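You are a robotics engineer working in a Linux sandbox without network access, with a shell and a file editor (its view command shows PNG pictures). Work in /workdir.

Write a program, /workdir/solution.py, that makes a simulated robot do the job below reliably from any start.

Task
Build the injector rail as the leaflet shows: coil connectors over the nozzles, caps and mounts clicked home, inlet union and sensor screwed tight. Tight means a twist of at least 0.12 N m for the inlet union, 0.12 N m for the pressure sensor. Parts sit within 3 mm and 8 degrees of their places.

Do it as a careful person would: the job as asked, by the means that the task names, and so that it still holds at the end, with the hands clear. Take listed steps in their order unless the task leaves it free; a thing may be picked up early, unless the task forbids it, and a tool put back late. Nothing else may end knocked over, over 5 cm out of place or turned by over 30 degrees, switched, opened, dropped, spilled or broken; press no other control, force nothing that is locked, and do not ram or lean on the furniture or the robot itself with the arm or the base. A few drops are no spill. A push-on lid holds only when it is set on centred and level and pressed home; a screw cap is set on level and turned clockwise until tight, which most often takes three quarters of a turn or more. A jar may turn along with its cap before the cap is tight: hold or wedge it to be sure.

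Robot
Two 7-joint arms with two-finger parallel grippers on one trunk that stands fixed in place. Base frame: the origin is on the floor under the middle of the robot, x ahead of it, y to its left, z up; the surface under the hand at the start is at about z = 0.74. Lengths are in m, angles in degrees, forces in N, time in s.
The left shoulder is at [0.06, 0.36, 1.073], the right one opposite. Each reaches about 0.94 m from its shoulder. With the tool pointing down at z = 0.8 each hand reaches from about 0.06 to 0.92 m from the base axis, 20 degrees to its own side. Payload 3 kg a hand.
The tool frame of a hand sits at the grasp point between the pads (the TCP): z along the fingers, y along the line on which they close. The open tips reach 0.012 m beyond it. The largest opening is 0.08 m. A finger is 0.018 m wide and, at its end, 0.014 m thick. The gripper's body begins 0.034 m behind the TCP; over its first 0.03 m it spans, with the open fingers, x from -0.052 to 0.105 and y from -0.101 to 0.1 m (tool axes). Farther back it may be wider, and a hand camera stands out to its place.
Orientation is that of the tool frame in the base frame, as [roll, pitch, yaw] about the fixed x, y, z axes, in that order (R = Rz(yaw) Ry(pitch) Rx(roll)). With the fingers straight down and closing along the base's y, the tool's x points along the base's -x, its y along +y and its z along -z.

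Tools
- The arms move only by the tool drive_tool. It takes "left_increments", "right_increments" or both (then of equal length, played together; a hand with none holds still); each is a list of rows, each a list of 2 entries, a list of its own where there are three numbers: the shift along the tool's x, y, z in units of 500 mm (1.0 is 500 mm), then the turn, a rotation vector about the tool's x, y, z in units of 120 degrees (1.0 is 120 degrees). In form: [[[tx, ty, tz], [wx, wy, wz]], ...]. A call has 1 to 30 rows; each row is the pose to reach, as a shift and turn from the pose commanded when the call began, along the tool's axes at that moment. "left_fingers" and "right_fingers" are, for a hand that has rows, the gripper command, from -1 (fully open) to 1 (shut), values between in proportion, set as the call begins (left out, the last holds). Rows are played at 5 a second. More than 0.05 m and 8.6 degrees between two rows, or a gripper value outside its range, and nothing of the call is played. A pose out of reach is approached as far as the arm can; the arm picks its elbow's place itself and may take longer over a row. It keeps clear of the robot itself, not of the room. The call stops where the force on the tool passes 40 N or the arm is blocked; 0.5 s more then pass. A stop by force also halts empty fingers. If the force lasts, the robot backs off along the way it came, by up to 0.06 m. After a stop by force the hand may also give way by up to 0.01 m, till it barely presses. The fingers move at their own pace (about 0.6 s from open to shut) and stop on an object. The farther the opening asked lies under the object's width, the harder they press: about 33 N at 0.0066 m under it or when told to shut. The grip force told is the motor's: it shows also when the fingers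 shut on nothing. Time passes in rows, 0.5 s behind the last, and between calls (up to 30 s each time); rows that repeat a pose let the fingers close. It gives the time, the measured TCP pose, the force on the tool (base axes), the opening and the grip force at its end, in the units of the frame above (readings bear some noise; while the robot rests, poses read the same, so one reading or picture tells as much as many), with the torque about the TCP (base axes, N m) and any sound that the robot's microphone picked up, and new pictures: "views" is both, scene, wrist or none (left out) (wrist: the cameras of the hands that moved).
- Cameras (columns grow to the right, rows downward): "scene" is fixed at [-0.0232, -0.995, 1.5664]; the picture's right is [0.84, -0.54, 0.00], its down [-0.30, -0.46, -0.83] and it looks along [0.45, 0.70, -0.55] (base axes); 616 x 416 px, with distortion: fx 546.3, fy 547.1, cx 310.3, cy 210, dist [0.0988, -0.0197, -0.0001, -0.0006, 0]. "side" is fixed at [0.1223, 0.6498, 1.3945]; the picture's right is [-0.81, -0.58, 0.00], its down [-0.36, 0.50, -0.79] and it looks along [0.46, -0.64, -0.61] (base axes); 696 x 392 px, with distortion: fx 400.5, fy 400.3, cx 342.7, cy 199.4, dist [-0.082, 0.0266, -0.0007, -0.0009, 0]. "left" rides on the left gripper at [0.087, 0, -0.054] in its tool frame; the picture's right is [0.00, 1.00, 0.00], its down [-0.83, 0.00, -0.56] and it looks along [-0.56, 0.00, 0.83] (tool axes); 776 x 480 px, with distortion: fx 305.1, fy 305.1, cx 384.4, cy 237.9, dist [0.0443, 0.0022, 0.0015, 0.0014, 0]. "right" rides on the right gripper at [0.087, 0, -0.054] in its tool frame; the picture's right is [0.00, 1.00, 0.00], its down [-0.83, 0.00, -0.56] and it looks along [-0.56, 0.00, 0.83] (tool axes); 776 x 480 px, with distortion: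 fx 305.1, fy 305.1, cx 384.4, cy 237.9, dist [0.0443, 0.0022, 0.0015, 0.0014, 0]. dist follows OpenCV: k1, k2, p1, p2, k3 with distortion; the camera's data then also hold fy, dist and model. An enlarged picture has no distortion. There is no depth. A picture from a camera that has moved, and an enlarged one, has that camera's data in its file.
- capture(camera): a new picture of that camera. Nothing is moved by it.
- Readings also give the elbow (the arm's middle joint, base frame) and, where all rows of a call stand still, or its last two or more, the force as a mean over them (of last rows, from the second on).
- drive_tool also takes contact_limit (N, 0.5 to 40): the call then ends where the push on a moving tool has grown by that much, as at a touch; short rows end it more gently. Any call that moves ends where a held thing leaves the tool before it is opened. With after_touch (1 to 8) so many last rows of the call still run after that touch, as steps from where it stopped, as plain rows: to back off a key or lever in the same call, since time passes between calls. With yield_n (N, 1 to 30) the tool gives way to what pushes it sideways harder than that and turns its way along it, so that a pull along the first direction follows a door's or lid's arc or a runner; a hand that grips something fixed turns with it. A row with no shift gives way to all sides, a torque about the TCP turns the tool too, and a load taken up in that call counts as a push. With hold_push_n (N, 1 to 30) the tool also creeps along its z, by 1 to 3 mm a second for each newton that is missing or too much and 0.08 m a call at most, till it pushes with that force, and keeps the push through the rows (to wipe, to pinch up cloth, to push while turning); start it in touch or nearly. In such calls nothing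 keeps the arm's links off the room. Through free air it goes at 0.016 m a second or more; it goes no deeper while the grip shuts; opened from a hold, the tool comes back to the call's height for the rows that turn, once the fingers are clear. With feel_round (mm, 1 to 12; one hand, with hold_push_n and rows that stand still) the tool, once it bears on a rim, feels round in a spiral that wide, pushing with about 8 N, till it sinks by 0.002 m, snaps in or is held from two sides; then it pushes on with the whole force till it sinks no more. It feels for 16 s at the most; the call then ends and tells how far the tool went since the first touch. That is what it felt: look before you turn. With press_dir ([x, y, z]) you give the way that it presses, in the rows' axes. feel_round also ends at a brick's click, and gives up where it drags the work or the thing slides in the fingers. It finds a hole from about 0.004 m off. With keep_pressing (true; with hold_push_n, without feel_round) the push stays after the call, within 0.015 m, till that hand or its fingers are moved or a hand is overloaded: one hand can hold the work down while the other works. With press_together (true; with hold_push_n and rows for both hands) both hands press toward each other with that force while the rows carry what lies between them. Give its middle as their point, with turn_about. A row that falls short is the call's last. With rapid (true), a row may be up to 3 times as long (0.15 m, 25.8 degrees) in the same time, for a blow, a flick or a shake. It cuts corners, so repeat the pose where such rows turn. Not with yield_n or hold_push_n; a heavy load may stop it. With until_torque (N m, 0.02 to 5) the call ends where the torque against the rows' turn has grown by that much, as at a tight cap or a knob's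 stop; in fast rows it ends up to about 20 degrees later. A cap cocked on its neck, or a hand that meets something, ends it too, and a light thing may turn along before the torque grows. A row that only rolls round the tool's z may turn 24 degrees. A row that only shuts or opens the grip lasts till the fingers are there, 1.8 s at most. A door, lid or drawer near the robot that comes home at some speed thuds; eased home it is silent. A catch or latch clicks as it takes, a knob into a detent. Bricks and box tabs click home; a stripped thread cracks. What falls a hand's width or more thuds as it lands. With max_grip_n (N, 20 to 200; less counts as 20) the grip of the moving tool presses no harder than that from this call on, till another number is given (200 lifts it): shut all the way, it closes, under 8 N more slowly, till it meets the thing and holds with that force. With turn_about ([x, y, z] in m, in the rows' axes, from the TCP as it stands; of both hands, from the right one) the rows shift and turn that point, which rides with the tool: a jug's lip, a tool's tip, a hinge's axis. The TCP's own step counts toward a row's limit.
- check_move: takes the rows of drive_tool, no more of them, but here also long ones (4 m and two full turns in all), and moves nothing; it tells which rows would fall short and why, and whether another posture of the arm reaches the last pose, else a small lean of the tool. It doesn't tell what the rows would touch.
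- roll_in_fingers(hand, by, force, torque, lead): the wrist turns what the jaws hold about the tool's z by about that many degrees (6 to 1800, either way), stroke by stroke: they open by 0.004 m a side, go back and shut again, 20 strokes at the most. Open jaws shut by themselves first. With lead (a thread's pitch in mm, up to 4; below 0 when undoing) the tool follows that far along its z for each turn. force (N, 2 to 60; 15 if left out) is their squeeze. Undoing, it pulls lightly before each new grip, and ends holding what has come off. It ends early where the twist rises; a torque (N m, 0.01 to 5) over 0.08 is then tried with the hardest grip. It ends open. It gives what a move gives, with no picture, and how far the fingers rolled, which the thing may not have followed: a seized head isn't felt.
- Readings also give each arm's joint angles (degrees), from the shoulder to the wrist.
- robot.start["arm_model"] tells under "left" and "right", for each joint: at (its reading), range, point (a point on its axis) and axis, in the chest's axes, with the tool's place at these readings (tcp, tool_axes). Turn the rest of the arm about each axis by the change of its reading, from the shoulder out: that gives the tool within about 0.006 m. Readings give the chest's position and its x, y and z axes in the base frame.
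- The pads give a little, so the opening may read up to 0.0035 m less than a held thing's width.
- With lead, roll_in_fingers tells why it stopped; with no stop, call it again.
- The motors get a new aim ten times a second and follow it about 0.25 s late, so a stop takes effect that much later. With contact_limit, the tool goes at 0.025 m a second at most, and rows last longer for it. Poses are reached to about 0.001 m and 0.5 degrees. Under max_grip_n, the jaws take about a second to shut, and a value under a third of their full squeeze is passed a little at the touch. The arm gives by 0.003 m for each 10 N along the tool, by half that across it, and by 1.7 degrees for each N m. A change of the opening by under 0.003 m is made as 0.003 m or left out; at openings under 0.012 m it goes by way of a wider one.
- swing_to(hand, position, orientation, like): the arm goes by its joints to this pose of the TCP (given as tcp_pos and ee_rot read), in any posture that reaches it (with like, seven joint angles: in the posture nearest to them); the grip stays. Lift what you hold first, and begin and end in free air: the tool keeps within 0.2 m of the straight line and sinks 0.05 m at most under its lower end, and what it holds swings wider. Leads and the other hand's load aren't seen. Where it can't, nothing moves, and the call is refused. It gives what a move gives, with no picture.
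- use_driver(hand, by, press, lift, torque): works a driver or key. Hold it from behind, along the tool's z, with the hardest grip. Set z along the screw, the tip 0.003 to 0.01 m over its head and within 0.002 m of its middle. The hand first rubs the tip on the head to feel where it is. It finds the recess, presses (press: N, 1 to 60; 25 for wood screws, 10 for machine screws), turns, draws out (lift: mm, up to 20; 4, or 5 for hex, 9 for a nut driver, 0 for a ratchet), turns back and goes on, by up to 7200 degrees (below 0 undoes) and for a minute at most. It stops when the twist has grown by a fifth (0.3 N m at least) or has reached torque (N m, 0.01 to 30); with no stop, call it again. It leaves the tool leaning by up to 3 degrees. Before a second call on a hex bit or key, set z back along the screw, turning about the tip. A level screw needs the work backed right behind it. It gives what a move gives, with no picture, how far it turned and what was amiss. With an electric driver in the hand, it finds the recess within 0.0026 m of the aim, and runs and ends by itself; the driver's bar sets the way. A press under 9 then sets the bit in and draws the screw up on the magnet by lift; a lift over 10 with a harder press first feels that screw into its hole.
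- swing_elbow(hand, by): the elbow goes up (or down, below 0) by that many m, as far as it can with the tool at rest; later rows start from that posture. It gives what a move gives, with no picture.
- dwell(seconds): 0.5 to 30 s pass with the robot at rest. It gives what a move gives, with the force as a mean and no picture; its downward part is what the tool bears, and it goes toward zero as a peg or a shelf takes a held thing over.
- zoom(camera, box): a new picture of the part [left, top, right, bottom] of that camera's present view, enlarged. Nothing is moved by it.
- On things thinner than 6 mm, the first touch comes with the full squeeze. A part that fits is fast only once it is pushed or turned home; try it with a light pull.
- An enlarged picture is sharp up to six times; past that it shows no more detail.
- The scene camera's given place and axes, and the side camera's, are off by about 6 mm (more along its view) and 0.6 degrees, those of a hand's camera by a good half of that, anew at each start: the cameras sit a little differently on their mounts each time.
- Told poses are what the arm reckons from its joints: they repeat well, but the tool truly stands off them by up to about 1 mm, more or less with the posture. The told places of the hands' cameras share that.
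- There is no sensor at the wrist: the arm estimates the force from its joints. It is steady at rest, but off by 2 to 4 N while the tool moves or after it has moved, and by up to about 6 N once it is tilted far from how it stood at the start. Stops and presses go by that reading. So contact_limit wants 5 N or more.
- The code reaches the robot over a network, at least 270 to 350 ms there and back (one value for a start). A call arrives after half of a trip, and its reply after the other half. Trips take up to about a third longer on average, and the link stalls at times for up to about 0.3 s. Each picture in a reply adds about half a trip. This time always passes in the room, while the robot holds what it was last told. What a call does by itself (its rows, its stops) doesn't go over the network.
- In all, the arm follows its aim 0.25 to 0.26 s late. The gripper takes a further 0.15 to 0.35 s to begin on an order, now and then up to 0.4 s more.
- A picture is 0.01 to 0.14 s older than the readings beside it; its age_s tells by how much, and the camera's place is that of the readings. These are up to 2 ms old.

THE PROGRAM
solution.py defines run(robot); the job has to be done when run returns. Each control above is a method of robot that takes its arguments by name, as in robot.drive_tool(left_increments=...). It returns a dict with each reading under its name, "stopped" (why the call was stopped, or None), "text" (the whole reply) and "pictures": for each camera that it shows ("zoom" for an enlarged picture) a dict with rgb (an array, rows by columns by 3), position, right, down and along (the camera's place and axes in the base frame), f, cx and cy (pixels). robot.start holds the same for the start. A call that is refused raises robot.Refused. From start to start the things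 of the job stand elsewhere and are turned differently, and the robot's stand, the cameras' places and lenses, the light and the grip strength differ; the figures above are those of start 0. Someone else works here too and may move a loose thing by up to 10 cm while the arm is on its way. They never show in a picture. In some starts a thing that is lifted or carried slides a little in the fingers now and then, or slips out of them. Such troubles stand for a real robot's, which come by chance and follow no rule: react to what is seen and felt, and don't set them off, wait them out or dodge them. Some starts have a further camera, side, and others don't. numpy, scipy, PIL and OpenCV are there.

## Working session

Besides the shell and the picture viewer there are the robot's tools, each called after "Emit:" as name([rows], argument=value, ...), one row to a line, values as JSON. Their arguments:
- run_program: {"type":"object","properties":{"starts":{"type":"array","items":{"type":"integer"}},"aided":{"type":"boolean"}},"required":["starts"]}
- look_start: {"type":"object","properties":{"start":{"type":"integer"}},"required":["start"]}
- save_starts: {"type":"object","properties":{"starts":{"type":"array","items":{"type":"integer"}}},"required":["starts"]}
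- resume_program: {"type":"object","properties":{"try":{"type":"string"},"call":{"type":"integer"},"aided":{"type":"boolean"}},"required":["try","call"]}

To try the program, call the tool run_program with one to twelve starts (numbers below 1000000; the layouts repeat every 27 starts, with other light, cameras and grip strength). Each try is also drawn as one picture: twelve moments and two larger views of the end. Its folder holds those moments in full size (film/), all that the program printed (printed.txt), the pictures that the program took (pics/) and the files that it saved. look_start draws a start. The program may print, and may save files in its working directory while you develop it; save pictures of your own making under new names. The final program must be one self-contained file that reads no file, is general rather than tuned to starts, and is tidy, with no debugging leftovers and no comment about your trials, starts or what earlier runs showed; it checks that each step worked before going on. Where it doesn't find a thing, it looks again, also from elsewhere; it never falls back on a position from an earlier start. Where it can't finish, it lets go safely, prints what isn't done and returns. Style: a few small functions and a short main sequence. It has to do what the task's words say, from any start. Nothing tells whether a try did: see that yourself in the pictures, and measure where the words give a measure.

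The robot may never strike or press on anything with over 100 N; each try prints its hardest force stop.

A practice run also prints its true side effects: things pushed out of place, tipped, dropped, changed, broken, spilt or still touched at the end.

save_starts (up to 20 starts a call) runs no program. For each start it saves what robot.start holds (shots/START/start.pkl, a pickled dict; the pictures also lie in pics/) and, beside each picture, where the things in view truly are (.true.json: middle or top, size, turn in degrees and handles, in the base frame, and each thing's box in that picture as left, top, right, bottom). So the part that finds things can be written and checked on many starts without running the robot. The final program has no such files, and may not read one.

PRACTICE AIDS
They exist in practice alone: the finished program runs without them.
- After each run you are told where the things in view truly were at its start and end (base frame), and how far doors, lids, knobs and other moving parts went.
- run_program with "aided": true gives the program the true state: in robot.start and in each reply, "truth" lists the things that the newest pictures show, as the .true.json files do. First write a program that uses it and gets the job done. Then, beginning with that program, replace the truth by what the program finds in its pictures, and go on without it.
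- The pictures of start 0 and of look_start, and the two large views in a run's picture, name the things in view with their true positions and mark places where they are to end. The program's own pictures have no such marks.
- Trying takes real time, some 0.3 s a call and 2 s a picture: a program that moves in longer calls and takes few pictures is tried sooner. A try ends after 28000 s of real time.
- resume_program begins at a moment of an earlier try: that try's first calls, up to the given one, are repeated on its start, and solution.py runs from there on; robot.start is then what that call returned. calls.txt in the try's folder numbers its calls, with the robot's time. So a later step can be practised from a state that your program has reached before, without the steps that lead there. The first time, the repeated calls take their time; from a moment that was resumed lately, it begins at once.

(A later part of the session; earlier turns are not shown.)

```bash
cd /workdir/dev; cat src/a_geometry.py src/b_shapes.py
```

```text
"""Builds the injector rail: mounts, union and sensor, plungers, coils, caps.

Things are found by fitting their shapes to the hand cameras' pictures. A part that lies on
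its side is stood up by passing it from one hand to the other.
Lengths are in mm and angles in degrees; a pose is a 4 x 4 matrix.
"""
import itertools
import re
from contextlib import suppress
from copy import copy
from dataclasses import dataclass
from functools import cache, cached_property
from operator import itemgetter

import cv2
import numpy as np
from numpy.linalg import inv, norm
from scipy import ndimage
from scipy.spatial import ConvexHull
from scipy.spatial.transform import Rotation

X, Y, Z = np.eye(3)
first = itemgetter(0)
TABLE = 740.0


class Setback(Exception):
    """A step did not work."""


class Refusal(Setback):
    """The robot would not do a step; nothing moved."""


# ---------------------------------------------------------------- geometry

def pose(shift=(0, 0, 0), turn=(0, 0, 0)):
    matrix = np.eye(4)
    matrix[:3, :3] = cv2.Rodrigues(np.radians(np.array(turn, float)))[0]
    matrix[:3, 3] = shift
    return matrix


def place(matrix):
    return matrix[:3, 3].copy()


def axis(matrix, index=2):
    return matrix[:3, index].copy()


def rotvec(matrix):
    return Rotation.from_matrix(matrix[:3, :3]).as_rotvec(degrees=True)


def apply(matrix, points):
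    return np.asarray(points) @ matrix[:3, :3].T + matrix[:3, 3]


def moved(matrix, shift=(0, 0, 0), turn=(0, 0, 0)):
    """The pose shifted, and turned about its own origin, along the outer axes."""
    return pose(place(matrix) + shift, turn) @ pose(-place(matrix)) @ matrix


def unit(vectors):
    return vectors / (norm(vectors, axis=-1, keepdims=True) + 1e-12)


def angle(a, b):
    return np.degrees(np.arccos(np.clip(unit(a) @ unit(b), -1, 1)))


def bearing(vector):
    return np.degrees(np.arctan2(vector[1], vector[0]))


def wrap(degrees):
    return (degrees + 180) % 360 - 180


def near(a, b, distance, degrees=181):
    return norm(place(a) - place(b)) < distance and norm(rotvec(inv(a) @ b)) < degrees


def ramp(values, zero, one):
    return np.clip((values - zero) / (one - zero), 0, 1)


def box(xs, ys, zs):
    return np.array(list(itertools.product(xs, ys, zs)), float)


def lathe(*profile, at=(0, 0), sides=32):
    """Corners of a convex turned piece, from its (height, radius) profile."""
    turns = np.arange(sides) * 2 * np.pi / sides
    return np.array([(at[0] + r * np.cos(t), at[1] + r * np.sin(t), z)
                     for z, r in profile for t in turns])


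def edge_samples(hull, step):
    """Rows of point, direction and the normals of the two faces, along a convex piece's edges."""
    rows = []
    for face, others in enumerate(hull.neighbors):
        for corner, other in enumerate(others):
            normals = hull.equations[[face, other], :3]
            if other > face and normals[0] @ normals[1] < 0.9999:
                a, b = hull.points[np.delete(hull.simplices[face], corner)]
                count = max(1, round(norm(b - a) / step))
                rows += [[a + (b - a) * (k + 0.5) / count, unit(b - a), *normals]
                         for k in range(count)]
    return rows


def skin_samples(hull, step):
    """Rows of point and normal, spread over a convex piece's faces."""
    triangles = hull.points[hull.simplices]
    sides = triangles[:, 1:] - triangles[:, :1]
    area = np.cumsum(norm(np.cross(sides[:, 0], sides[:, 1]), axis=1)) / 2
    faces = np.searchsorted(area, np.arange(step ** 2 / 2, area[-1], step ** 2))
    shares = np.random.default_rng(0).dirichlet([1, 1, 1], len(faces))
    return np.stack([np.einsum("ij,ijk->ik", shares, triangles[faces]),
                     hull.equations[faces, :3]], axis=1)


def bounds(hull):
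    """The planes of a convex piece's faces and of the box round it."""
    sides = np.column_stack([np.vstack([np.eye(3), -np.eye(3)]),
                             np.concatenate([-hull.max_bound, hull.min_bound])])
    return np.unique(np.vstack([hull.equations, sides]).round(4), axis=0)


class Shape:
    """A body made of convex pieces, each given as (colour, corners)."""

    def __init__(self, *pieces, step=1.5):
        hulls = [ConvexHull(corners) for _, corners in pieces]
        skins = [skin_samples(hull, 2 * step) for hull in hulls]
        self.step = step
        self.pieces = [corners for _, corners in pieces]
        self.planes = [bounds(hull) for hull in hulls]
        self.edges = np.array([row for hull in hulls for row in edge_samples(hull, step)])
        self.skin = np.vstack(skins)
        self.colours = np.repeat([colour for colour, _ in pieces], [len(s) for s in skins])
        self.corners = np.vstack(self.pieces)
        points = np.vstack([self.corners, self.edges[:, 0], self.skin[:, 0]])
        self.cloud = points[np.unique(points // (2 * step), axis=0, return_index=True)[1]]
        self.length = self.corners[:, 2].max()
        self.middle = (self.corners.min(0) + self.corners.max(0)) / 2
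        self.radius = norm(self.corners - self.middle, axis=1).max()

    def hides(self, points, eye, skin=0.9):
        """Which points lie behind or inside the body, as seen from the eye."""
        hidden = np.zeros(len(points), bool)
        for planes in self.planes:
            near = points @ planes[:, :3].T + planes[:, 3] + skin
            far = planes[:, :3] @ eye + planes[:, 3] + skin
            cut = near / (near - far + 1e-9)
            enter = np.where(near > far, cut, 0).max(1, initial=0)
            hidden |= enter < np.where(near < far, cut, 1).min(1, initial=1)
        return hidden

    def outline(self, eye):
        """Points, directions and weights of the edges in sight; creases count less than rims."""
        facing = np.einsum("ijk,ik->ij", self.edges[:, 2:], eye - self.edges[:, 0]) > 0
        sharp = np.einsum("ij,ij->i", self.edges[:, 2], self.edges[:, 3]) < 0.9
        weights = np.where(facing.all(1), 0.5 * sharp, facing.any(1))
        seen = np.flatnonzero(weights)
        seen = seen[~self.hides(self.edges[seen, 0], eye)]
        return self.edges[seen, 0], self.edges[seen, 1], weights[seen]

    def face(self, eye, count=120):
        """Points, colours and apparent sizes of some patches of the surface in sight."""
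        sizes = np.einsum("ij,ij->i", self.skin[:, 1], unit(eye - self.skin[:, 0]))
        seen = np.flatnonzero(sizes > 0.3)
        seen = seen[::1 + len(seen) // count]
        seen = seen[~self.hides(self.skin[seen, 0], eye)]
        return self.skin[seen, 0], self.colours[seen], sizes[seen]


# ---------------------------------------------------------------- the things of the job

@dataclass(eq=False)
class Kind:
    """A sort of thing. Its z axis runs from its foot to its top, as it sits when fitted."""

    name: str
    shape: Shape
    rests: tuple = ((0, 0),)    # tilts and rolls in which it can rest on the table
    colour: str = ""            # a colour that gives it away
    sides: int = 0              # how often its look repeats round its axis; 0 if it is round
    top: float = 0              # height on it of the grasp point when held from above,
    flank: float = 0            # and when held across; only slender parts are handed over like that
    spots: tuple = ()           # its places on the rail
    mouth: float = 0            # height on the rail where its foot goes in,
    home: float = 0             # and where its foot ends up
    drop: float = 0             # how far it is left to slide home by itself
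    joint: str = "loose"


@dataclass(eq=False)
class Thing:
    kind: Kind
    at: np.ndarray
    score: float = 1            # how well it matched the picture in which it was found

    @property
    def middle(self):
        return apply(self.at, self.kind.shape.middle)

    @property
    def tilt(self):
        return angle(axis(self.at), Z)

    @property
    def lies(self):
        return 45 < self.tilt < 135

    @property
    def cloud(self):
        return apply(self.at, self.kind.shape.cloud)

    def distance(self, at):
        """How far any point of it would move at most if it took another pose."""
        return norm(apply(at - self.at, self.kind.shape.corners), axis=1).max()


@dataclass(eq=False)
class Seat:
    kind: Kind
    spot: tuple
    filled: bool = False
    fastened: bool = False
    checked: bool = False

    @property
    def mouth(self):
        return *self.spot, self.kind.mouth


def disc(height, radius, at=(0, 0)):
    return lathe((height - 0.1, 0), (height, radius), at=at)


TUBES = [(x, -11.5) for x in (-51, -17, 17, 51)]
PORTS = [(-96, -11.5), (96, -11.5)]
SOCKETS = [(-62, 35.6), (62, 35.6)]

RAIL = Kind("rail", Shape(
    ("grey", box((-111.8, 111.8), (-33.2, 50.3), (0, 2.3))),
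    ("grey", box((-75.2, 75.2), (-28.1, 5.1), (2.3, 26.2))),
    *[("grey", box((75.2 * end, 109.3 * end), (-28, 5), (2.3, 18.4))) for end in (-1, 1)],
    *[("steel", lathe((26.2, 7.5), (62, 7.5), at=at)) for at in TUBES],
    *[("black", disc(61.8, 5.5, at)) for at in TUBES],
    *[("grey", lathe((18.4, 10.9), (27.3, 10.9), at=at)) for at in PORTS],
    *[("black", disc(26.5, 5.5, at)) for at in PORTS],
    *[("grey", lathe((2.3, 10.8), (12, 10.8), at=at)) for at in SOCKETS],
    *[("steel", disc(11.2, 6.05, at)) for at in SOCKETS],
    *[("brass", apply(pose((x, -28, 11.5), 90 * X), lathe((0, 3), (22.5, 2.7), sides=16)))
      for x, _ in TUBES],
    step=3), sides=1)
PLATE = Kind("parts plate", Shape(
    ("grey", box((-87, 87), (-51, 51), (0, 14))),
    *[("black", disc(14, 5.7, (x, y))) for x in (-63, -21, 21, 63) for y in (-28, 28)],
    step=3), sides=2)
MOUNT = Kind("rubber mount", Shape(
    ("black", lathe((0, 4.2), (1.2, 5.4), (8, 5.4))),
    ("black", lathe((8, 9.2), (8.8, 10), (23, 10))),
    ("steel", lathe((23, 10), (24.5, 10))),
    ("steel", lathe((24.5, 2.8), (35.7, 2.8), (36.5, 2), sides=16))),
    rests=((90, 0), (0, 0)), top=29, flank=6.5, spots=SOCKETS, mouth=12, home=4.8, joint="click")
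UNION = Kind("inlet union", Shape(
    ("brass", lathe((0, 4.4), (0.7, 5.1), (6.8, 5.1))),
    ("brass", lathe((6.8, 10.8), (7.7, 11.5), (17, 11.5), (17.9, 10.8), sides=6)),
    ("brass", lathe((17.9, 5.1), (24.8, 5.1))),
    *[("brass", lathe((z, 6), (z + 5.1, 4.9))) for z in (24.8, 29.9, 34.9)],
    ("black", disc(40, 3.7))),
    rests=((100.5, 30), (100.5, 10), (100.5, 50), (90, 0), (90, 30), (0, 0)), colour="brass",
    sides=6, top=33, flank=10, spots=PORTS[:1], mouth=27.3, home=21, joint="screw")
SENSOR = Kind("pressure sensor", Shape(
    ("brass", lathe((0, 4.2), (1, 5.1), (7, 5.1))),
    ("blue", lathe((7, 11), (7.5, 11.5), (25.5, 11.5), (27, 10))),
    ("black", lathe((27, 7.4), (38, 7.4), (39, 6.4)))),
    rests=((90, 0), (0, 0)), colour="blue",
    top=33, flank=10, spots=PORTS[1:], mouth=27.3, home=21, joint="screw")
PLUNGER = Kind("plunger", Shape(
    ("black", lathe((0, 4.3), (1, 4.9), (2.5, 4.9))),
    ("steel", lathe((2.5, 5), (33.2, 5), (34, 4.2)))),
    rests=((0, 0), (90, 0)), top=31, flank=8, spots=TUBES, mouth=62, home=33, drop=16)
COIL = Kind("coil", Shape(
    ("red", lathe((0, 12.6), (0.4, 13), (27.4, 13), (28, 12.4))),
    ("red", disc(28, 8)), ("red", disc(0.1, 8)),
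    ("steel", box((-8.5, 8.5), (12.5, 14.3), (0, 28))),
    ("black", box((-8.7, 8.7), (-25.7, -11), (13.4, 26.7)))),
    rests=((0, 0), (180, 0), *[(90, roll) for roll in (0, 80, 108, 180, 252, 280)]), colour="red",
    sides=1, top=26, spots=TUBES, mouth=62, home=26.2)
CAP = Kind("cap", Shape(
    ("black", lathe((0, 10.6), (0.4, 11), (14.8, 11), (16, 9.8))), ("black", disc(0.1, 8))),
    rests=((0, 0), (180, 0), (90, 0)),
    top=17, spots=TUBES, mouth=62, home=55.6, joint="click")
LEAFLET = (MOUNT, UNION, SENSOR, PLUNGER, COIL, CAP)


def grounded(kind, at, level=TABLE):
    """The pose lowered or raised until the thing rests at that level."""
    return moved(at, (level - apply(at, kind.shape.corners)[:, 2].min()) * Z)


def resting(kind, rest, point, level=TABLE):
    """Poses, in all headings, of a thing that rests with its middle over a point."""
    tilt, roll = rest
    at = pose(turn=tilt * X) @ pose(turn=roll * Z) @ pose(-kind.shape.middle)
    headings = np.arange(0, 360 / (1 if tilt else kind.sides or 360), 15 if kind.spots else 5)
    return [pose(point * (1, 1, 0), heading * Z) @ grounded(kind, at, level) for heading in headings]
```

```bash
cd /workdir/dev; cat src/c_vision.py src/d_arm.py
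```

```text
# ---------------------------------------------------------------- fitting shapes to pictures

WOOD = np.float32([165, 140, 105])
CLIPPED = 244
FLAT = (2, 2, 0.7, 0.2, 0.2, 2)    # the slack of a large thing that lies flat on the table


def gradients(rgb, blur):
    """The colour gradient's structure tensor (xx, xy, yy) at each pixel."""
    dy, dx = np.gradient(cv2.GaussianBlur(rgb, (0, 0), blur), axis=(0, 1))
    return np.dstack([(dx * dx).sum(2), (dx * dy).sum(2), (dy * dy).sum(2)])


def edge_power(tensor, nx, ny):
    """The squared gradient along a direction, where it mainly runs that way."""
    along = tensor[..., 0] * nx * nx + 2 * tensor[..., 1] * nx * ny + tensor[..., 2] * ny * ny
    return np.maximum(along - 4 * (tensor[..., 0] + tensor[..., 2] - along), 0)


def tints(rgb):
    """Redness, yellowness and lightness; shade changes only the last."""
    return np.log(rgb + 8) @ np.float32([[1, 0, 1 / 3], [-1, 1, 1 / 3], [0, -1, 1 / 3]])


def wood_around(tint, width):
    """The tint of the table's wood near each pixel, followed gradually into glare and shade."""
    sparse = tint[::4, ::4]
    wood = np.broadcast_to(tints(WOOD), sparse.shape)
    window = (int(width / 4) + 1,) * 2
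    for limits in (0.09, 0.09, 0.6), (0.05, 0.06, 0.4), (0.04, 0.05, 0.4):
        wooden = np.float32((abs(sparse - wood) < limits).all(2))
        wood = ((cv2.blur(sparse * wooden[..., None], window) + 0.03 * wood)
                / (cv2.blur(wooden, window) + 0.03)[..., None])
    return cv2.resize(wood, tint.shape[1::-1])


def white_balance(rgb):
    """Gains that give the table, which fills most of this picture, the colour of wood."""
    red, yellow, _ = tints(np.float32(rgb)).transpose(2, 0, 1)
    usual = np.percentile(yellow[rgb[..., 1] < CLIPPED], 60)
    reds = red[(abs(yellow - usual) < 0.06) & (rgb[..., 0] < CLIPPED)]
    return WOOD / ((WOOD[1] + 8) * np.exp([np.median(reds if len(reds) else red), 0, -usual]) - 8)


def balanced(rgb, gains):
    """A picture without its camera's colour cast. Clipped red is filled in as for wood; glare is white."""
    levels = np.float32(rgb * gains)
    levels[..., 0] = np.maximum(levels[..., 0], (rgb[..., 0] > CLIPPED) * levels[..., 1] * WOOD[0] / WOOD[1])
    levels[(rgb[..., 1] > 248) & (levels[..., 2] > 215)] = 255
    return levels


class View:
    """A picture without distortion, and the pose of its camera."""

    def __init__(self, rgb, focal, centre, camera):
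        self.rgb, self.focal, self.centre, self.camera = rgb, focal, np.array(centre), camera
        self.eye = place(camera)
        self.size = np.array(rgb.shape[1::-1])
        self.screens = []

    def project(self, points):
        local = (points - self.eye) @ self.camera[:3, :3]
        return local[..., :2] / np.maximum(local[..., 2:], 1) * self.focal + self.centre

    def onto(self, pixels, point, normal=Z):
        """Where the pixels' rays meet a plane."""
        rays = (pixels - self.centre) / self.focal @ self.camera[:3, :2].T + axis(self.camera)
        return self.eye + rays * ((point - self.eye) @ normal / (rays @ normal))[..., None]

    def scale(self, point):
        return self.focal / max((point - self.eye) @ axis(self.camera), 50)

    def shows(self, points):
        """Which points are in the frame and not behind one of the screens (shape, pose)."""
        pixels = self.project(points)
        seen = ((pixels > 2) & (pixels < self.size - 3)).all(1)
        for shape, at in self.screens:
            seen &= ~shape.hides(apply(inv(at), points), apply(inv(at), self.eye), skin=-0.5)
        return seen

    def outline(self, shape, at):
        """Points, pixels, picture normals and weights of a shape's edges in sight."""
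        points, directions, weights = shape.outline(apply(inv(at), self.eye))
        points, directions = apply(at, points), directions @ at[:3, :3].T
        pixels = self.project(points)
        normals = unit(self.project(points + 0.1 * directions) - pixels)[:, ::-1] * [1, -1]
        seen = self.shows(points)
        return points[seen], pixels[seen], normals[seen], weights[seen]

    def silhouette(self, shape, at):
        mask = np.zeros(self.rgb.shape[:2], np.uint8)
        for corners in shape.pieces:
            pixels = self.project(apply(at, corners)).clip(-5000, 5000).round().astype(np.int32)
            cv2.fillConvexPoly(mask, cv2.convexHull(pixels), 1)
        return mask

    def clear(self, margin=0):
        """Which pixels show none of the screens, nor lie within so many pixels of one."""
        covered = np.any([self.silhouette(shape, at) for shape, at in self.screens], axis=0)
        return ~ndimage.maximum_filter(covered, 2 * margin + 1)

    def odd(self):
        """How much each pixel looks like an unknown thing: not bare table, and near a sharp edge."""
        clear = self.clear(4)
        edged = ndimage.maximum_filter((self.tensor[..., 0] + self.tensor[..., 2]) * clear, 15) > 120
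        return (1 - self.bare) * edged * clear

    def seen_from(self, frame):
        """The same view with all places given in another frame."""
        view = View(self.rgb, self.focal, self.centre, inv(frame) @ self.camera)
        view.screens = [(shape, inv(frame) @ at) for shape, at in self.screens]
        return view

    def shrunk(self, factor):
        rgb = cv2.resize(self.rgb, None, fx=factor, fy=factor, interpolation=cv2.INTER_AREA)
        view = View(rgb, self.focal * factor, (self.centre + 0.5) * factor - 0.5, self.camera)
        view.screens = self.screens
        return view

    @cached_property
    def tensor(self):
        return gradients(self.rgb, 1.2)

    @cached_property
    def bare(self):
        """How much each pixel looks like the table: its wood, or glare on it."""
        return np.maximum(self.colours["wood"], self.rgb[..., 1] > 235)

    @cached_property
    def colours(self):
        """How well each pixel matches each colour (0 to 1), judged against the wood near it."""
        tint = tints(cv2.GaussianBlur(self.rgb, (0, 0), 0.8))
        wood = wood_around(tint, 70 * self.focal / max(self.eye[2] - TABLE, 150))
        red, yellow, light = (tint - wood).transpose(2, 0, 1)
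        reddish = ramp(red - np.maximum(yellow, 0), 0.1, 0.3)
        blue = ramp(-red - yellow, 0.7, 0.95)
        brass = ramp(yellow, 0.08, 0.22) * (1 - reddish)
        plain = 1 - np.maximum.reduce([reddish, blue, brass])
        grey = ramp(-yellow / wood[..., 1], 0.25, 0.55) * plain
        return {"red": reddish, "blue": blue, "brass": brass, "grey": grey,
                "black": ramp(-light + 0.25 * grey, 0.45, 0.85) * plain,
                "steel": np.maximum(grey, ramp(-light, 0.15, 0.45) * plain),
                "wood": (abs(red) < 0.13) * plain * (1 - grey) * ramp(light, -0.5, -0.3)}


def search(view, shape, guesses, reach, normal=Z):
    """Slides each guessed pose along a plane to where edges and colours fit best; best first.

    reach is how far, or a pair: how far up and down the picture, and how far across it.
    """
    middle = apply(guesses[0], shape.middle)
    view = view.shrunk(min(1, 2.4 / shape.step / view.scale(middle)))
    span = (np.full(2, reach) * view.scale(middle)).astype(int) + 1
    tensor = gradients(view.rgb, 0.7)
    powers = [edge_power(tensor, np.cos(t), np.sin(t)) for t in np.arange(12) * np.pi / 12]
    layers = [cv2.blur(cv2.dilate(p / (p + 200), np.ones((2, 2))), (2, 2), anchor=(0, 0))
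              for p in powers] + list(view.colours.values())
    layers = np.pad(np.float32(layers), [(0, 0), *zip(span, span)], constant_values=0.2)
    windows = np.lib.stride_tricks.sliding_window_view(layers, 2 * span + 1, axis=(1, 2))
    layer_of = {colour: 12 + k for k, colour in enumerate(view.colours)}

    def votes(layer, pixels, weights):
        every = slice(None, None, 1 + len(pixels) // 200)
        columns, rows = pixels[every].round().astype(int).T
        return np.tensordot(np.float32(weights[every] / (weights[every].sum() + 1)),
                            windows[np.array(layer, int)[every], rows, columns], 1)

    found = []
    for guess in guesses:
        _, pixels, normals, weights = view.outline(shape, guess)
        score = 0.6 * votes(np.round(bearing(normals.T) / 15) % 12, pixels, weights)
        points, colours, sizes = shape.face(apply(inv(guess), view.eye))
        seen = view.shows(apply(guess, points))
        score += 0.4 * votes([layer_of[colour] for colour in colours[seen]],
                             view.project(apply(guess, points[seen])), sizes[seen])
        offset = (np.unravel_index(score.argmax(), score.shape) - span)[::-1]
        middle = apply(guess, shape.middle)
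        shift = view.onto(view.project(middle) + offset, middle, normal) - middle
        found.append((score.max(), moved(guess, shift)))
    return sorted(found, key=first, reverse=True)


def edge_peaks(view, shape, at, reach):
    """Per outline point: how it moves with the pose, and the picture's edges across it."""
    points, pixels, normals, weights = view.outline(shape, at)
    scale = view.scale(apply(at, shape.middle))
    offsets = np.linspace(-reach, reach, 41)
    if not len(points):
        return np.zeros((0, 6)), np.zeros((0, 39)), np.zeros((0, 39)), weights
    lines = np.float32(pixels[:, None] + normals[:, None] * offsets[:, None] * scale)
    tensor = cv2.remap(view.tensor, lines[..., 0], lines[..., 1], cv2.INTER_CUBIC)
    power = edge_power(tensor, normals[:, :1], normals[:, 1:])
    before, here, after = power[:, :-2], power[:, 1:-1], power[:, 2:]
    strengths = ((here > before) & (here >= after)) * here / (here + 12 + 0.1 * power.max(1)[:, None])
    between = np.clip((before - after) / (2 * (before - 2 * here + after) - 1e-6), -0.5, 0.5)
    pull = np.stack([((view.project(points + 0.01 * way) - pixels) * normals).sum(1)
                     for way in np.eye(3)], axis=1) / (0.01 * scale)
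    motion = np.hstack([pull, np.radians(np.cross(points - apply(at, shape.middle), pull))])
    return motion, offsets[1:-1] + between * reach / 20, strengths, weights


def refine(views, shape, start, slack, widths=(0.9, 0.55, 0.3, 0.2)):
    """Draws a pose onto the pictures' edges. Gives the share of edges that were met, and the pose.

    slack is how far it may well be off: three shifts and three turns, along the outer axes.
    """
    middle = apply(start, shape.middle)
    stiffness = np.diag(1 / np.square(slack, dtype=float))
    change, at = np.zeros(6), start
    for width in widths:
        width = max(width, 0.7 / views[0].scale(middle))
        motion, offsets, strengths, weights = (
            np.concatenate(column)
            for column in zip(*[edge_peaks(view, shape, at, 3.5 * width) for view in views]))
        step = np.zeros(6)
        for _ in range(12):
            votes = strengths * np.exp(-0.5 * ((offsets - (motion @ step)[:, None]) / width) ** 2)
            met = votes.sum(1)
            rows = motion.T * weights / (met + 0.15) / (8 * width ** 2)
            step = np.linalg.solve(rows * met @ motion + stiffness,
                                   rows @ (votes * offsets).sum(1) - stiffness @ change)
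        change += step
        at = pose(middle + change[:3], change[3:]) @ pose(-middle) @ start
    return np.minimum(met, 1) @ weights / (weights.sum() + 5), at


def colour_match(view, shape, at):
    points, colours, sizes = shape.face(apply(inv(at), view.eye))
    seen = view.shows(apply(at, points))
    pixels = view.project(apply(at, points[seen])).round().astype(int)
    matches = [view.colours[colour][row, column]
               for colour, (column, row) in zip(colours[seen], pixels)]
    return matches @ sizes[seen] / (sizes[seen].sum() + 0.5)


def polish(view, shape, at, slack):
    """The fit nearest to a pose, as (score from 0 to 1, pose)."""
    met, at = refine([view], shape, at, slack)
    return 0.65 * met + 0.35 * colour_match(view, shape, at), at


def fit(view, shape, guesses, reach, slack, normal=Z):
    """The best fit within reach of any of the guessed poses."""
    found = search(view, shape, guesses, reach, normal)
    for closer in (45, 8):
        if reach > closer + 15:
            again = [moved(at, turn=turn * normal) for _, at in found[:4] for turn in (-2, 0, 2)]
            found = search(view, shape, again, closer, normal)
    return max((polish(view, shape, at, slack) for score, at in found[:4] if score > found[0][0] - 0.06),
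               key=first)


def fit_held(view, held):
    """The best fit of a part that may have slid or turned between the fingers, in the tool frame."""
    shape, ray = held.kind.shape, unit(held.middle - view.eye)
    starts = [held.at]
    for turn in (0, -6, 6, -12, 12, -19, 19, -27, 27):
        guesses = [pose(depth * ray, turn * Y) @ held.at @ pose(turn=roll * Z) for depth in range(-8, 9, 2)
                   for roll in ((0, -20, 20) if held.kind is UNION else (0,))]
        starts += [at for _, at in search(view, shape, guesses, (8, 1), ray)[:3]]
    fits = [polish(view, shape, at, (2, 0.7, 2, 1, 4, 2)) for at in starts]
    return max(fits, key=lambda entry: entry[0] - 0.01 * min(held.distance(entry[1]), 5))


class Fingers:
    """Straight edges of the fully open fingers in the tool frame, to calibrate the camera by."""

    middle = np.zeros(3)
    lines = np.array([
        [(6.30, 41.51, 11.73), (6.75, 51.04, 11.64)], [(8.43, 54.39, 9.36), (8.75, 54.29, -4.81)],
        [(8.65, 55.44, -5.18), (10.20, 65.17, -22.01)], [(5.34, 40.08, 12.36), (2.27, 40.0, 12.41)],
        [(-9.28, 48.19, -5.87), (-10.42, 56.40, -20.06)], [(8.62, 49.46, -5.83), (8.54, 49.51, 8.7)],
        [(-9.32, 39.79, -4.90), (-9.54, 47.36, -4.99)], [(-9.05, 40.1, -5.26), (-9.06, 40.0, 1.68)],
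        [(8.64, 48.09, -5.57), (-8.8, 48.07, -5.6)], [(-3.27, 52.01, -23.08), (-10.79, 51.66, -23.55)]])

    def outline(self, eye):
        lines = np.vstack([self.lines, self.lines * (1, -1, 1)])
        points = np.linspace(lines[:, 0], lines[:, 1], 16)[1:-1]
        directions = np.broadcast_to(unit(lines[:, 1] - lines[:, 0]), points.shape)
        return points.reshape(-1, 3), directions.reshape(-1, 3), np.ones(points.size // 3)

    def find(self, views):
        """Where the fingers seem to stand in views taken in the tool frame: (score, pose)."""
        shifts = np.mgrid[-13:13:0.8, -10:10:0.8, -13:13:0.8].reshape(3, -1).T
        score = 0
        for view in views:
            view = view.shrunk(0.25)
            tensor = cv2.blur(view.tensor, (2, 2))
            points, _, normals, _ = view.outline(self, np.eye(4))
            for point, normal in zip(points[::3], normals[::3]):
                columns, rows = view.project(point + shifts).clip(0, view.size - 1).round().astype(int).T
                power = edge_power(tensor[rows, columns], *normal)
                score = score + power / (power + 200)
        return refine(views, self, pose(shifts[score.argmax()]), (5, 5, 5, 0.5, 0.5, 0.5),
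                      widths=(0.7, 0.4, 0.25, 0.12, 0.1))


# ---------------------------------------------------------------- the arms

TIP = 12.4              # the fingertips beyond the grasp point
CRUISE = TABLE + 135    # the grasp point's height on the way, above all parts
TIGHT = 0.22            # N m; the job asks for 0.12, and the reading is rough


def down(point, yaw=0, pitch=0):
    """A tool pose with the fingers down. Pitch swings them away from the camera's side."""
    return pose(point, yaw * Z) @ pose(turn=(180 - pitch) * Y)


def raised(tool, height=CRUISE):
    return moved(tool, max(0, height - tool[2, 3]) * Z)


def upright(tool):
    return down(place(tool), bearing(axis(tool, 1)) - 90)


def hand_boxes(opening):
    """The hand in the tool frame as boxes (x, y and z range): fingers, body, camera, wrist."""
    fingers = [((-wide, wide), sorted(side * (opening / 2 + np.array(thick))), long)
               for side in (-1, 1) for wide, thick, long in
               ((9, (0, 15), (-6, TIP)), (10, (0, 20), (-14, -6)), (10.5, (4, 26), (-34, -14)))]
    return np.array(fingers + [((-21, 21), (-102, 102), (-108, -33)), ((-52, 0), (-16, 16), (-85, -45)),
                               ((70, 112), (-25, 25), (-85, -48)), ((0, 80), (-10, 10), (-125, -70)),
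                               ((-30, 30), (-90, 90), (-158, -103)), ((-45, 45), (-35, 35), (-200, -100))])


@cache
def hand_corners(opening):
    return np.vstack([box(*ranges) for ranges in hand_boxes(opening)])


@cache
def finger_shape(opening):
    return Shape(*[("black", box(*ranges)) for ranges in hand_boxes(opening)[:7]], step=20)


class Chain:
    """An arm's joints."""

    def __init__(self, model, chest, side):
        self.side, self.rest, self.axes = side, np.array(model["at"]), unit(np.array(model["axis"]))
        self.points = 1000 * (np.array(model["point"]) + chest)
        self.tool = pose(1000 * (np.array(model["tcp"]) + chest), rotvec(np.array(model["tool_axes"]).T))
        self.low, self.high = (np.array(model["range"]) + (8, -8)).T
        self.low[2:4], self.high[2:4] = (-40, 42), (40, 171)    # elbow up, and never quite straight

    def frames(self, joints):
        """The tool's pose, and a point on each joint and its axis."""
        motion, points, axes = np.eye(4), [], []
        for point, way, turn in zip(self.points, self.axes, joints - self.rest):
            points.append(apply(motion, point))
            axes.append(motion[:3, :3] @ way)
            motion = motion @ pose(point, way * turn) @ pose(-point)
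        return motion @ self.tool, np.array(points), np.array(axes)

    def stance(self, tool):
        """Roughly how the arm stands for a tool pose: its heading, stretch and last joint."""
        reach = apply(tool, -207 * Z) - self.points[0]
        stretch = norm(reach - 88 * unit(reach - axis(tool) * (reach @ axis(tool))))
        roll = self.side * (bearing(axis(tool, 1)) - 90 - bearing(reach))
        return bearing(reach), stretch, wrap(roll + 45) - 45

    def strain(self, tool):
        """How awkward a tool pose is."""
        heading, stretch, roll = self.stance(tool)
        return (((stretch - 480) / 180) ** 4 + ((roll + 45) / 130) ** 4 + (heading / 45) ** 4
                + angle(axis(tool), -Z) / 15)

    def solve(self, tool):
        """Joint angles for a tool pose, or None."""
        heading, stretch, roll = self.stance(tool)
        joints = np.array([-self.side * heading, 15, 0, 120, 0, 45, roll])
        for _ in range(25 if stretch < 725 else 0):
            joints = joints.clip(self.low, self.high)
            now, points, axes = self.frames(joints)
            error = np.append(np.degrees(place(tool) - place(now)) / 300, rotvec(tool @ inv(now)))
            if norm(error) < 0.1:
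                return joints
            effect = np.hstack([np.cross(axes, place(now) - points) / 300, axes]).T
            ease = np.where((self.low < joints) & (joints < self.high), (1, 1, 0.2, 1, 1, 1, 1), 0.005)
            step = ease * (effect.T @ np.linalg.solve(effect * ease @ effect.T + 1e-4 * np.eye(6), error))
            joints = joints + step * min(1, 25 / abs(step).max())
        return None

    def balls(self, joints):
        """Centres and radii of balls that cover the elbow, the wrist and the hand's corners."""
        tool, points, axes = self.frames(joints)
        centres = np.vstack([points[3], points[5], points[5] + 75 * axes[5],
                             apply(tool, [-130 * Z, -230 * Z, *hand_corners(50)])])
        return centres, np.pad([110, 65, 55, 50, 65], (0, len(centres) - 5))


class Arm:
    """One arm with its hand and camera. What it holds is kept in the tool frame."""

    def __init__(self, robot, name, side):
        self.robot, self.name, self.side = robot, name, side
        self.chain = Chain(robot.start["arm_model"][name], robot.start["chest position"], side)
        self.park = down((380, 350 * side, TABLE + 290))
        self.other, self.held, self.clicked, self.gains = None, None, False, 1
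        self.failed = []    # poses above the places where something went wrong
        self.read(robot.start)
        self.lens = lens = robot.start["pictures"][name]
        axes = np.column_stack([lens["right"], lens["down"], lens["along"]])
        self.mount = inv(self.tool) @ pose(1000 * np.array(lens["position"]), rotvec(axes))

    def read(self, reply):
        turn = Rotation.from_euler("xyz", reply[f"{self.name}_ee_rot"], degrees=True)
        self.tool = pose(1000 * np.array(reply[f"{self.name}_tcp_pos"]), turn.as_rotvec(degrees=True))
        self.joints = np.array(reply[f"{self.name}_joint angles"])
        self.opening = 1000 * reply[f"{self.name}_opening"]

    @property
    def load(self):
        """The held part where it is in the room."""
        return Thing(self.held.kind, self.tool @ self.held.at)

    @property
    def parked(self):
        return norm(place(self.tool) - place(self.park)) < 10

    def call(self, control, **arguments):
        """Works a control of the robot and tells why it stopped, if it did."""
        try:
            reply = getattr(self.robot, control)(**arguments)
        except self.robot.Refused as refusal:
            raise Refusal(f"{control} was refused: {refusal}") from refusal
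        self.read(reply)
        self.other.read(reply)
        self.clicked |= bool(re.search("heard.*(snap|click)", reply["text"]))
        for arm in self, self.other:
            if arm.held and arm.opening < 3:
                name, arm.held = arm.held.kind.name, None
                raise Setback(f"the {name} slipped out of the {arm.name} hand")
        return reply["stopped"]

    def drive(self, goal, step=30, pace=8, settle=2, opening=None, **options):
        """Moves the tool in a straight line; each row shifts it by step and turns it by pace at most."""
        change = inv(self.tool) @ goal
        shift, turn = place(change), rotvec(change)
        count = int(min(max(norm(shift) / step, norm(turn) / pace) + 1, 30 - settle))
        shares = np.minimum(np.arange(1, count + settle + 1) / count, 1)
        options[f"{self.name}_increments"] = [[list(k * shift / 500), list(k * turn / 120)] for k in shares]
        if opening is not None:
            options[f"{self.name}_fingers"] = float(np.clip(1 - opening / 40, -1, 1))
        return self.call("drive_tool", **options)

    def reach(self, goal, **options):
        """Drives to a pose that has to be reached."""
        stopped = self.drive(goal, **options)
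        if norm(place(goal) - place(self.tool)) > 2.5:
            raise Setback(f"the {self.name} hand fell short: {stopped or 'out of reach'}")

    def feel_round(self):
        """Presses lightly down and feels for the way in."""
        self.drive(self.tool, hold_push_n=9, press_dir=list(-self.tool[2, :3]), feel_round=4)

    def press(self, home):
        """Presses slowly and firmly down onto a pose. Tells whether the full force was reached there."""
        return bool(self.drive(moved(home, -15 * Z), step=1, contact_limit=29)) and near(self.tool, home, 3)

    def run_down(self):
        """Spins a part down its thread, with a grip so light that it slips before the rail turns along."""
        for by in 720, 540:
            if self.call("roll_in_fingers", hand=self.name, by=by, force=14, lead=1.5):
                break

    def twist(self):
        """Turns a part slowly while pressing it down, so that the rail stays put. Tells whether it is tight."""
        self.drive(self.tool, settle=4, hold_push_n=12)
        stopped = self.drive(self.tool @ pose(turn=27 * Z), pace=1, hold_push_n=12, until_torque=TIGHT)
        return "torque" in (stopped or "")

    def swing(self, goal, joints):
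        turn = Rotation.from_matrix(goal[:3, :3]).as_euler("xyz", degrees=True)
        stopped = self.call("swing_to", hand=self.name, position=list(place(goal) / 1000),
                            orientation=list(turn), like=list(joints))
        if stopped:
            raise Setback(f"the {self.name} arm was stopped: {stopped}")

    def grip(self, opening):
        if opening:
            self.held = None
        self.drive(self.tool, settle=1, opening=opening)

    def zoom(self, frame):
        picture = self.robot.zoom(camera=self.name, box=[round(edge) for edge in frame])["pictures"]["zoom"]
        return View(balanced(picture["rgb"], self.gains), picture["f"], (picture["cx"], picture["cy"]),
                    self.tool @ self.mount)

    def look(self, point=None, radius=0):
        """The camera's whole view, or the part of it round a point, enlarged."""
        half = centre = whole = np.array(self.lens["rgb"].shape[1::-1]) / 2
        if radius:
            *across, depth = apply(inv(self.tool @ self.mount), point)
            ray = np.array(across) / max(depth, 30)
            pixel = self.lens["f"] * ray * (1 + self.lens.get("dist", [0])[0] * ray @ ray)
            half = whole * np.clip(radius * self.lens["f"] / max(depth, 30) / whole[1], 1 / 6, 1)
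            centre = np.clip(pixel + (self.lens["cx"], self.lens["cy"]), half, 2 * whole - half)
        view = self.zoom([*(centre - half), *(centre + half)])
        view.screens = [(finger_shape(round(self.opening + 2)), self.tool)]
        return view

    def calibrate(self):
        """Learns the camera's colour cast from the table and its true place from the open fingers."""
        self.gains = white_balance(self.look().rgb[200:, 100:-100])
        views = [self.zoom(frame) for frame in ([20, 310, 295, 480], [474, 310, 749, 480])]
        score, fingers = Fingers().find([view.seen_from(self.tool) for view in views])
        if score > 0.5:
            self.mount = inv(fingers) @ self.mount
        return score > 0.5

    def sight_held(self):
        """How the held part seems to sit between the fingers."""
        view = self.look(self.load.middle, self.held.kind.shape.radius + 10)
        return fit_held(view.seen_from(self.tool), self.held)[1]
```

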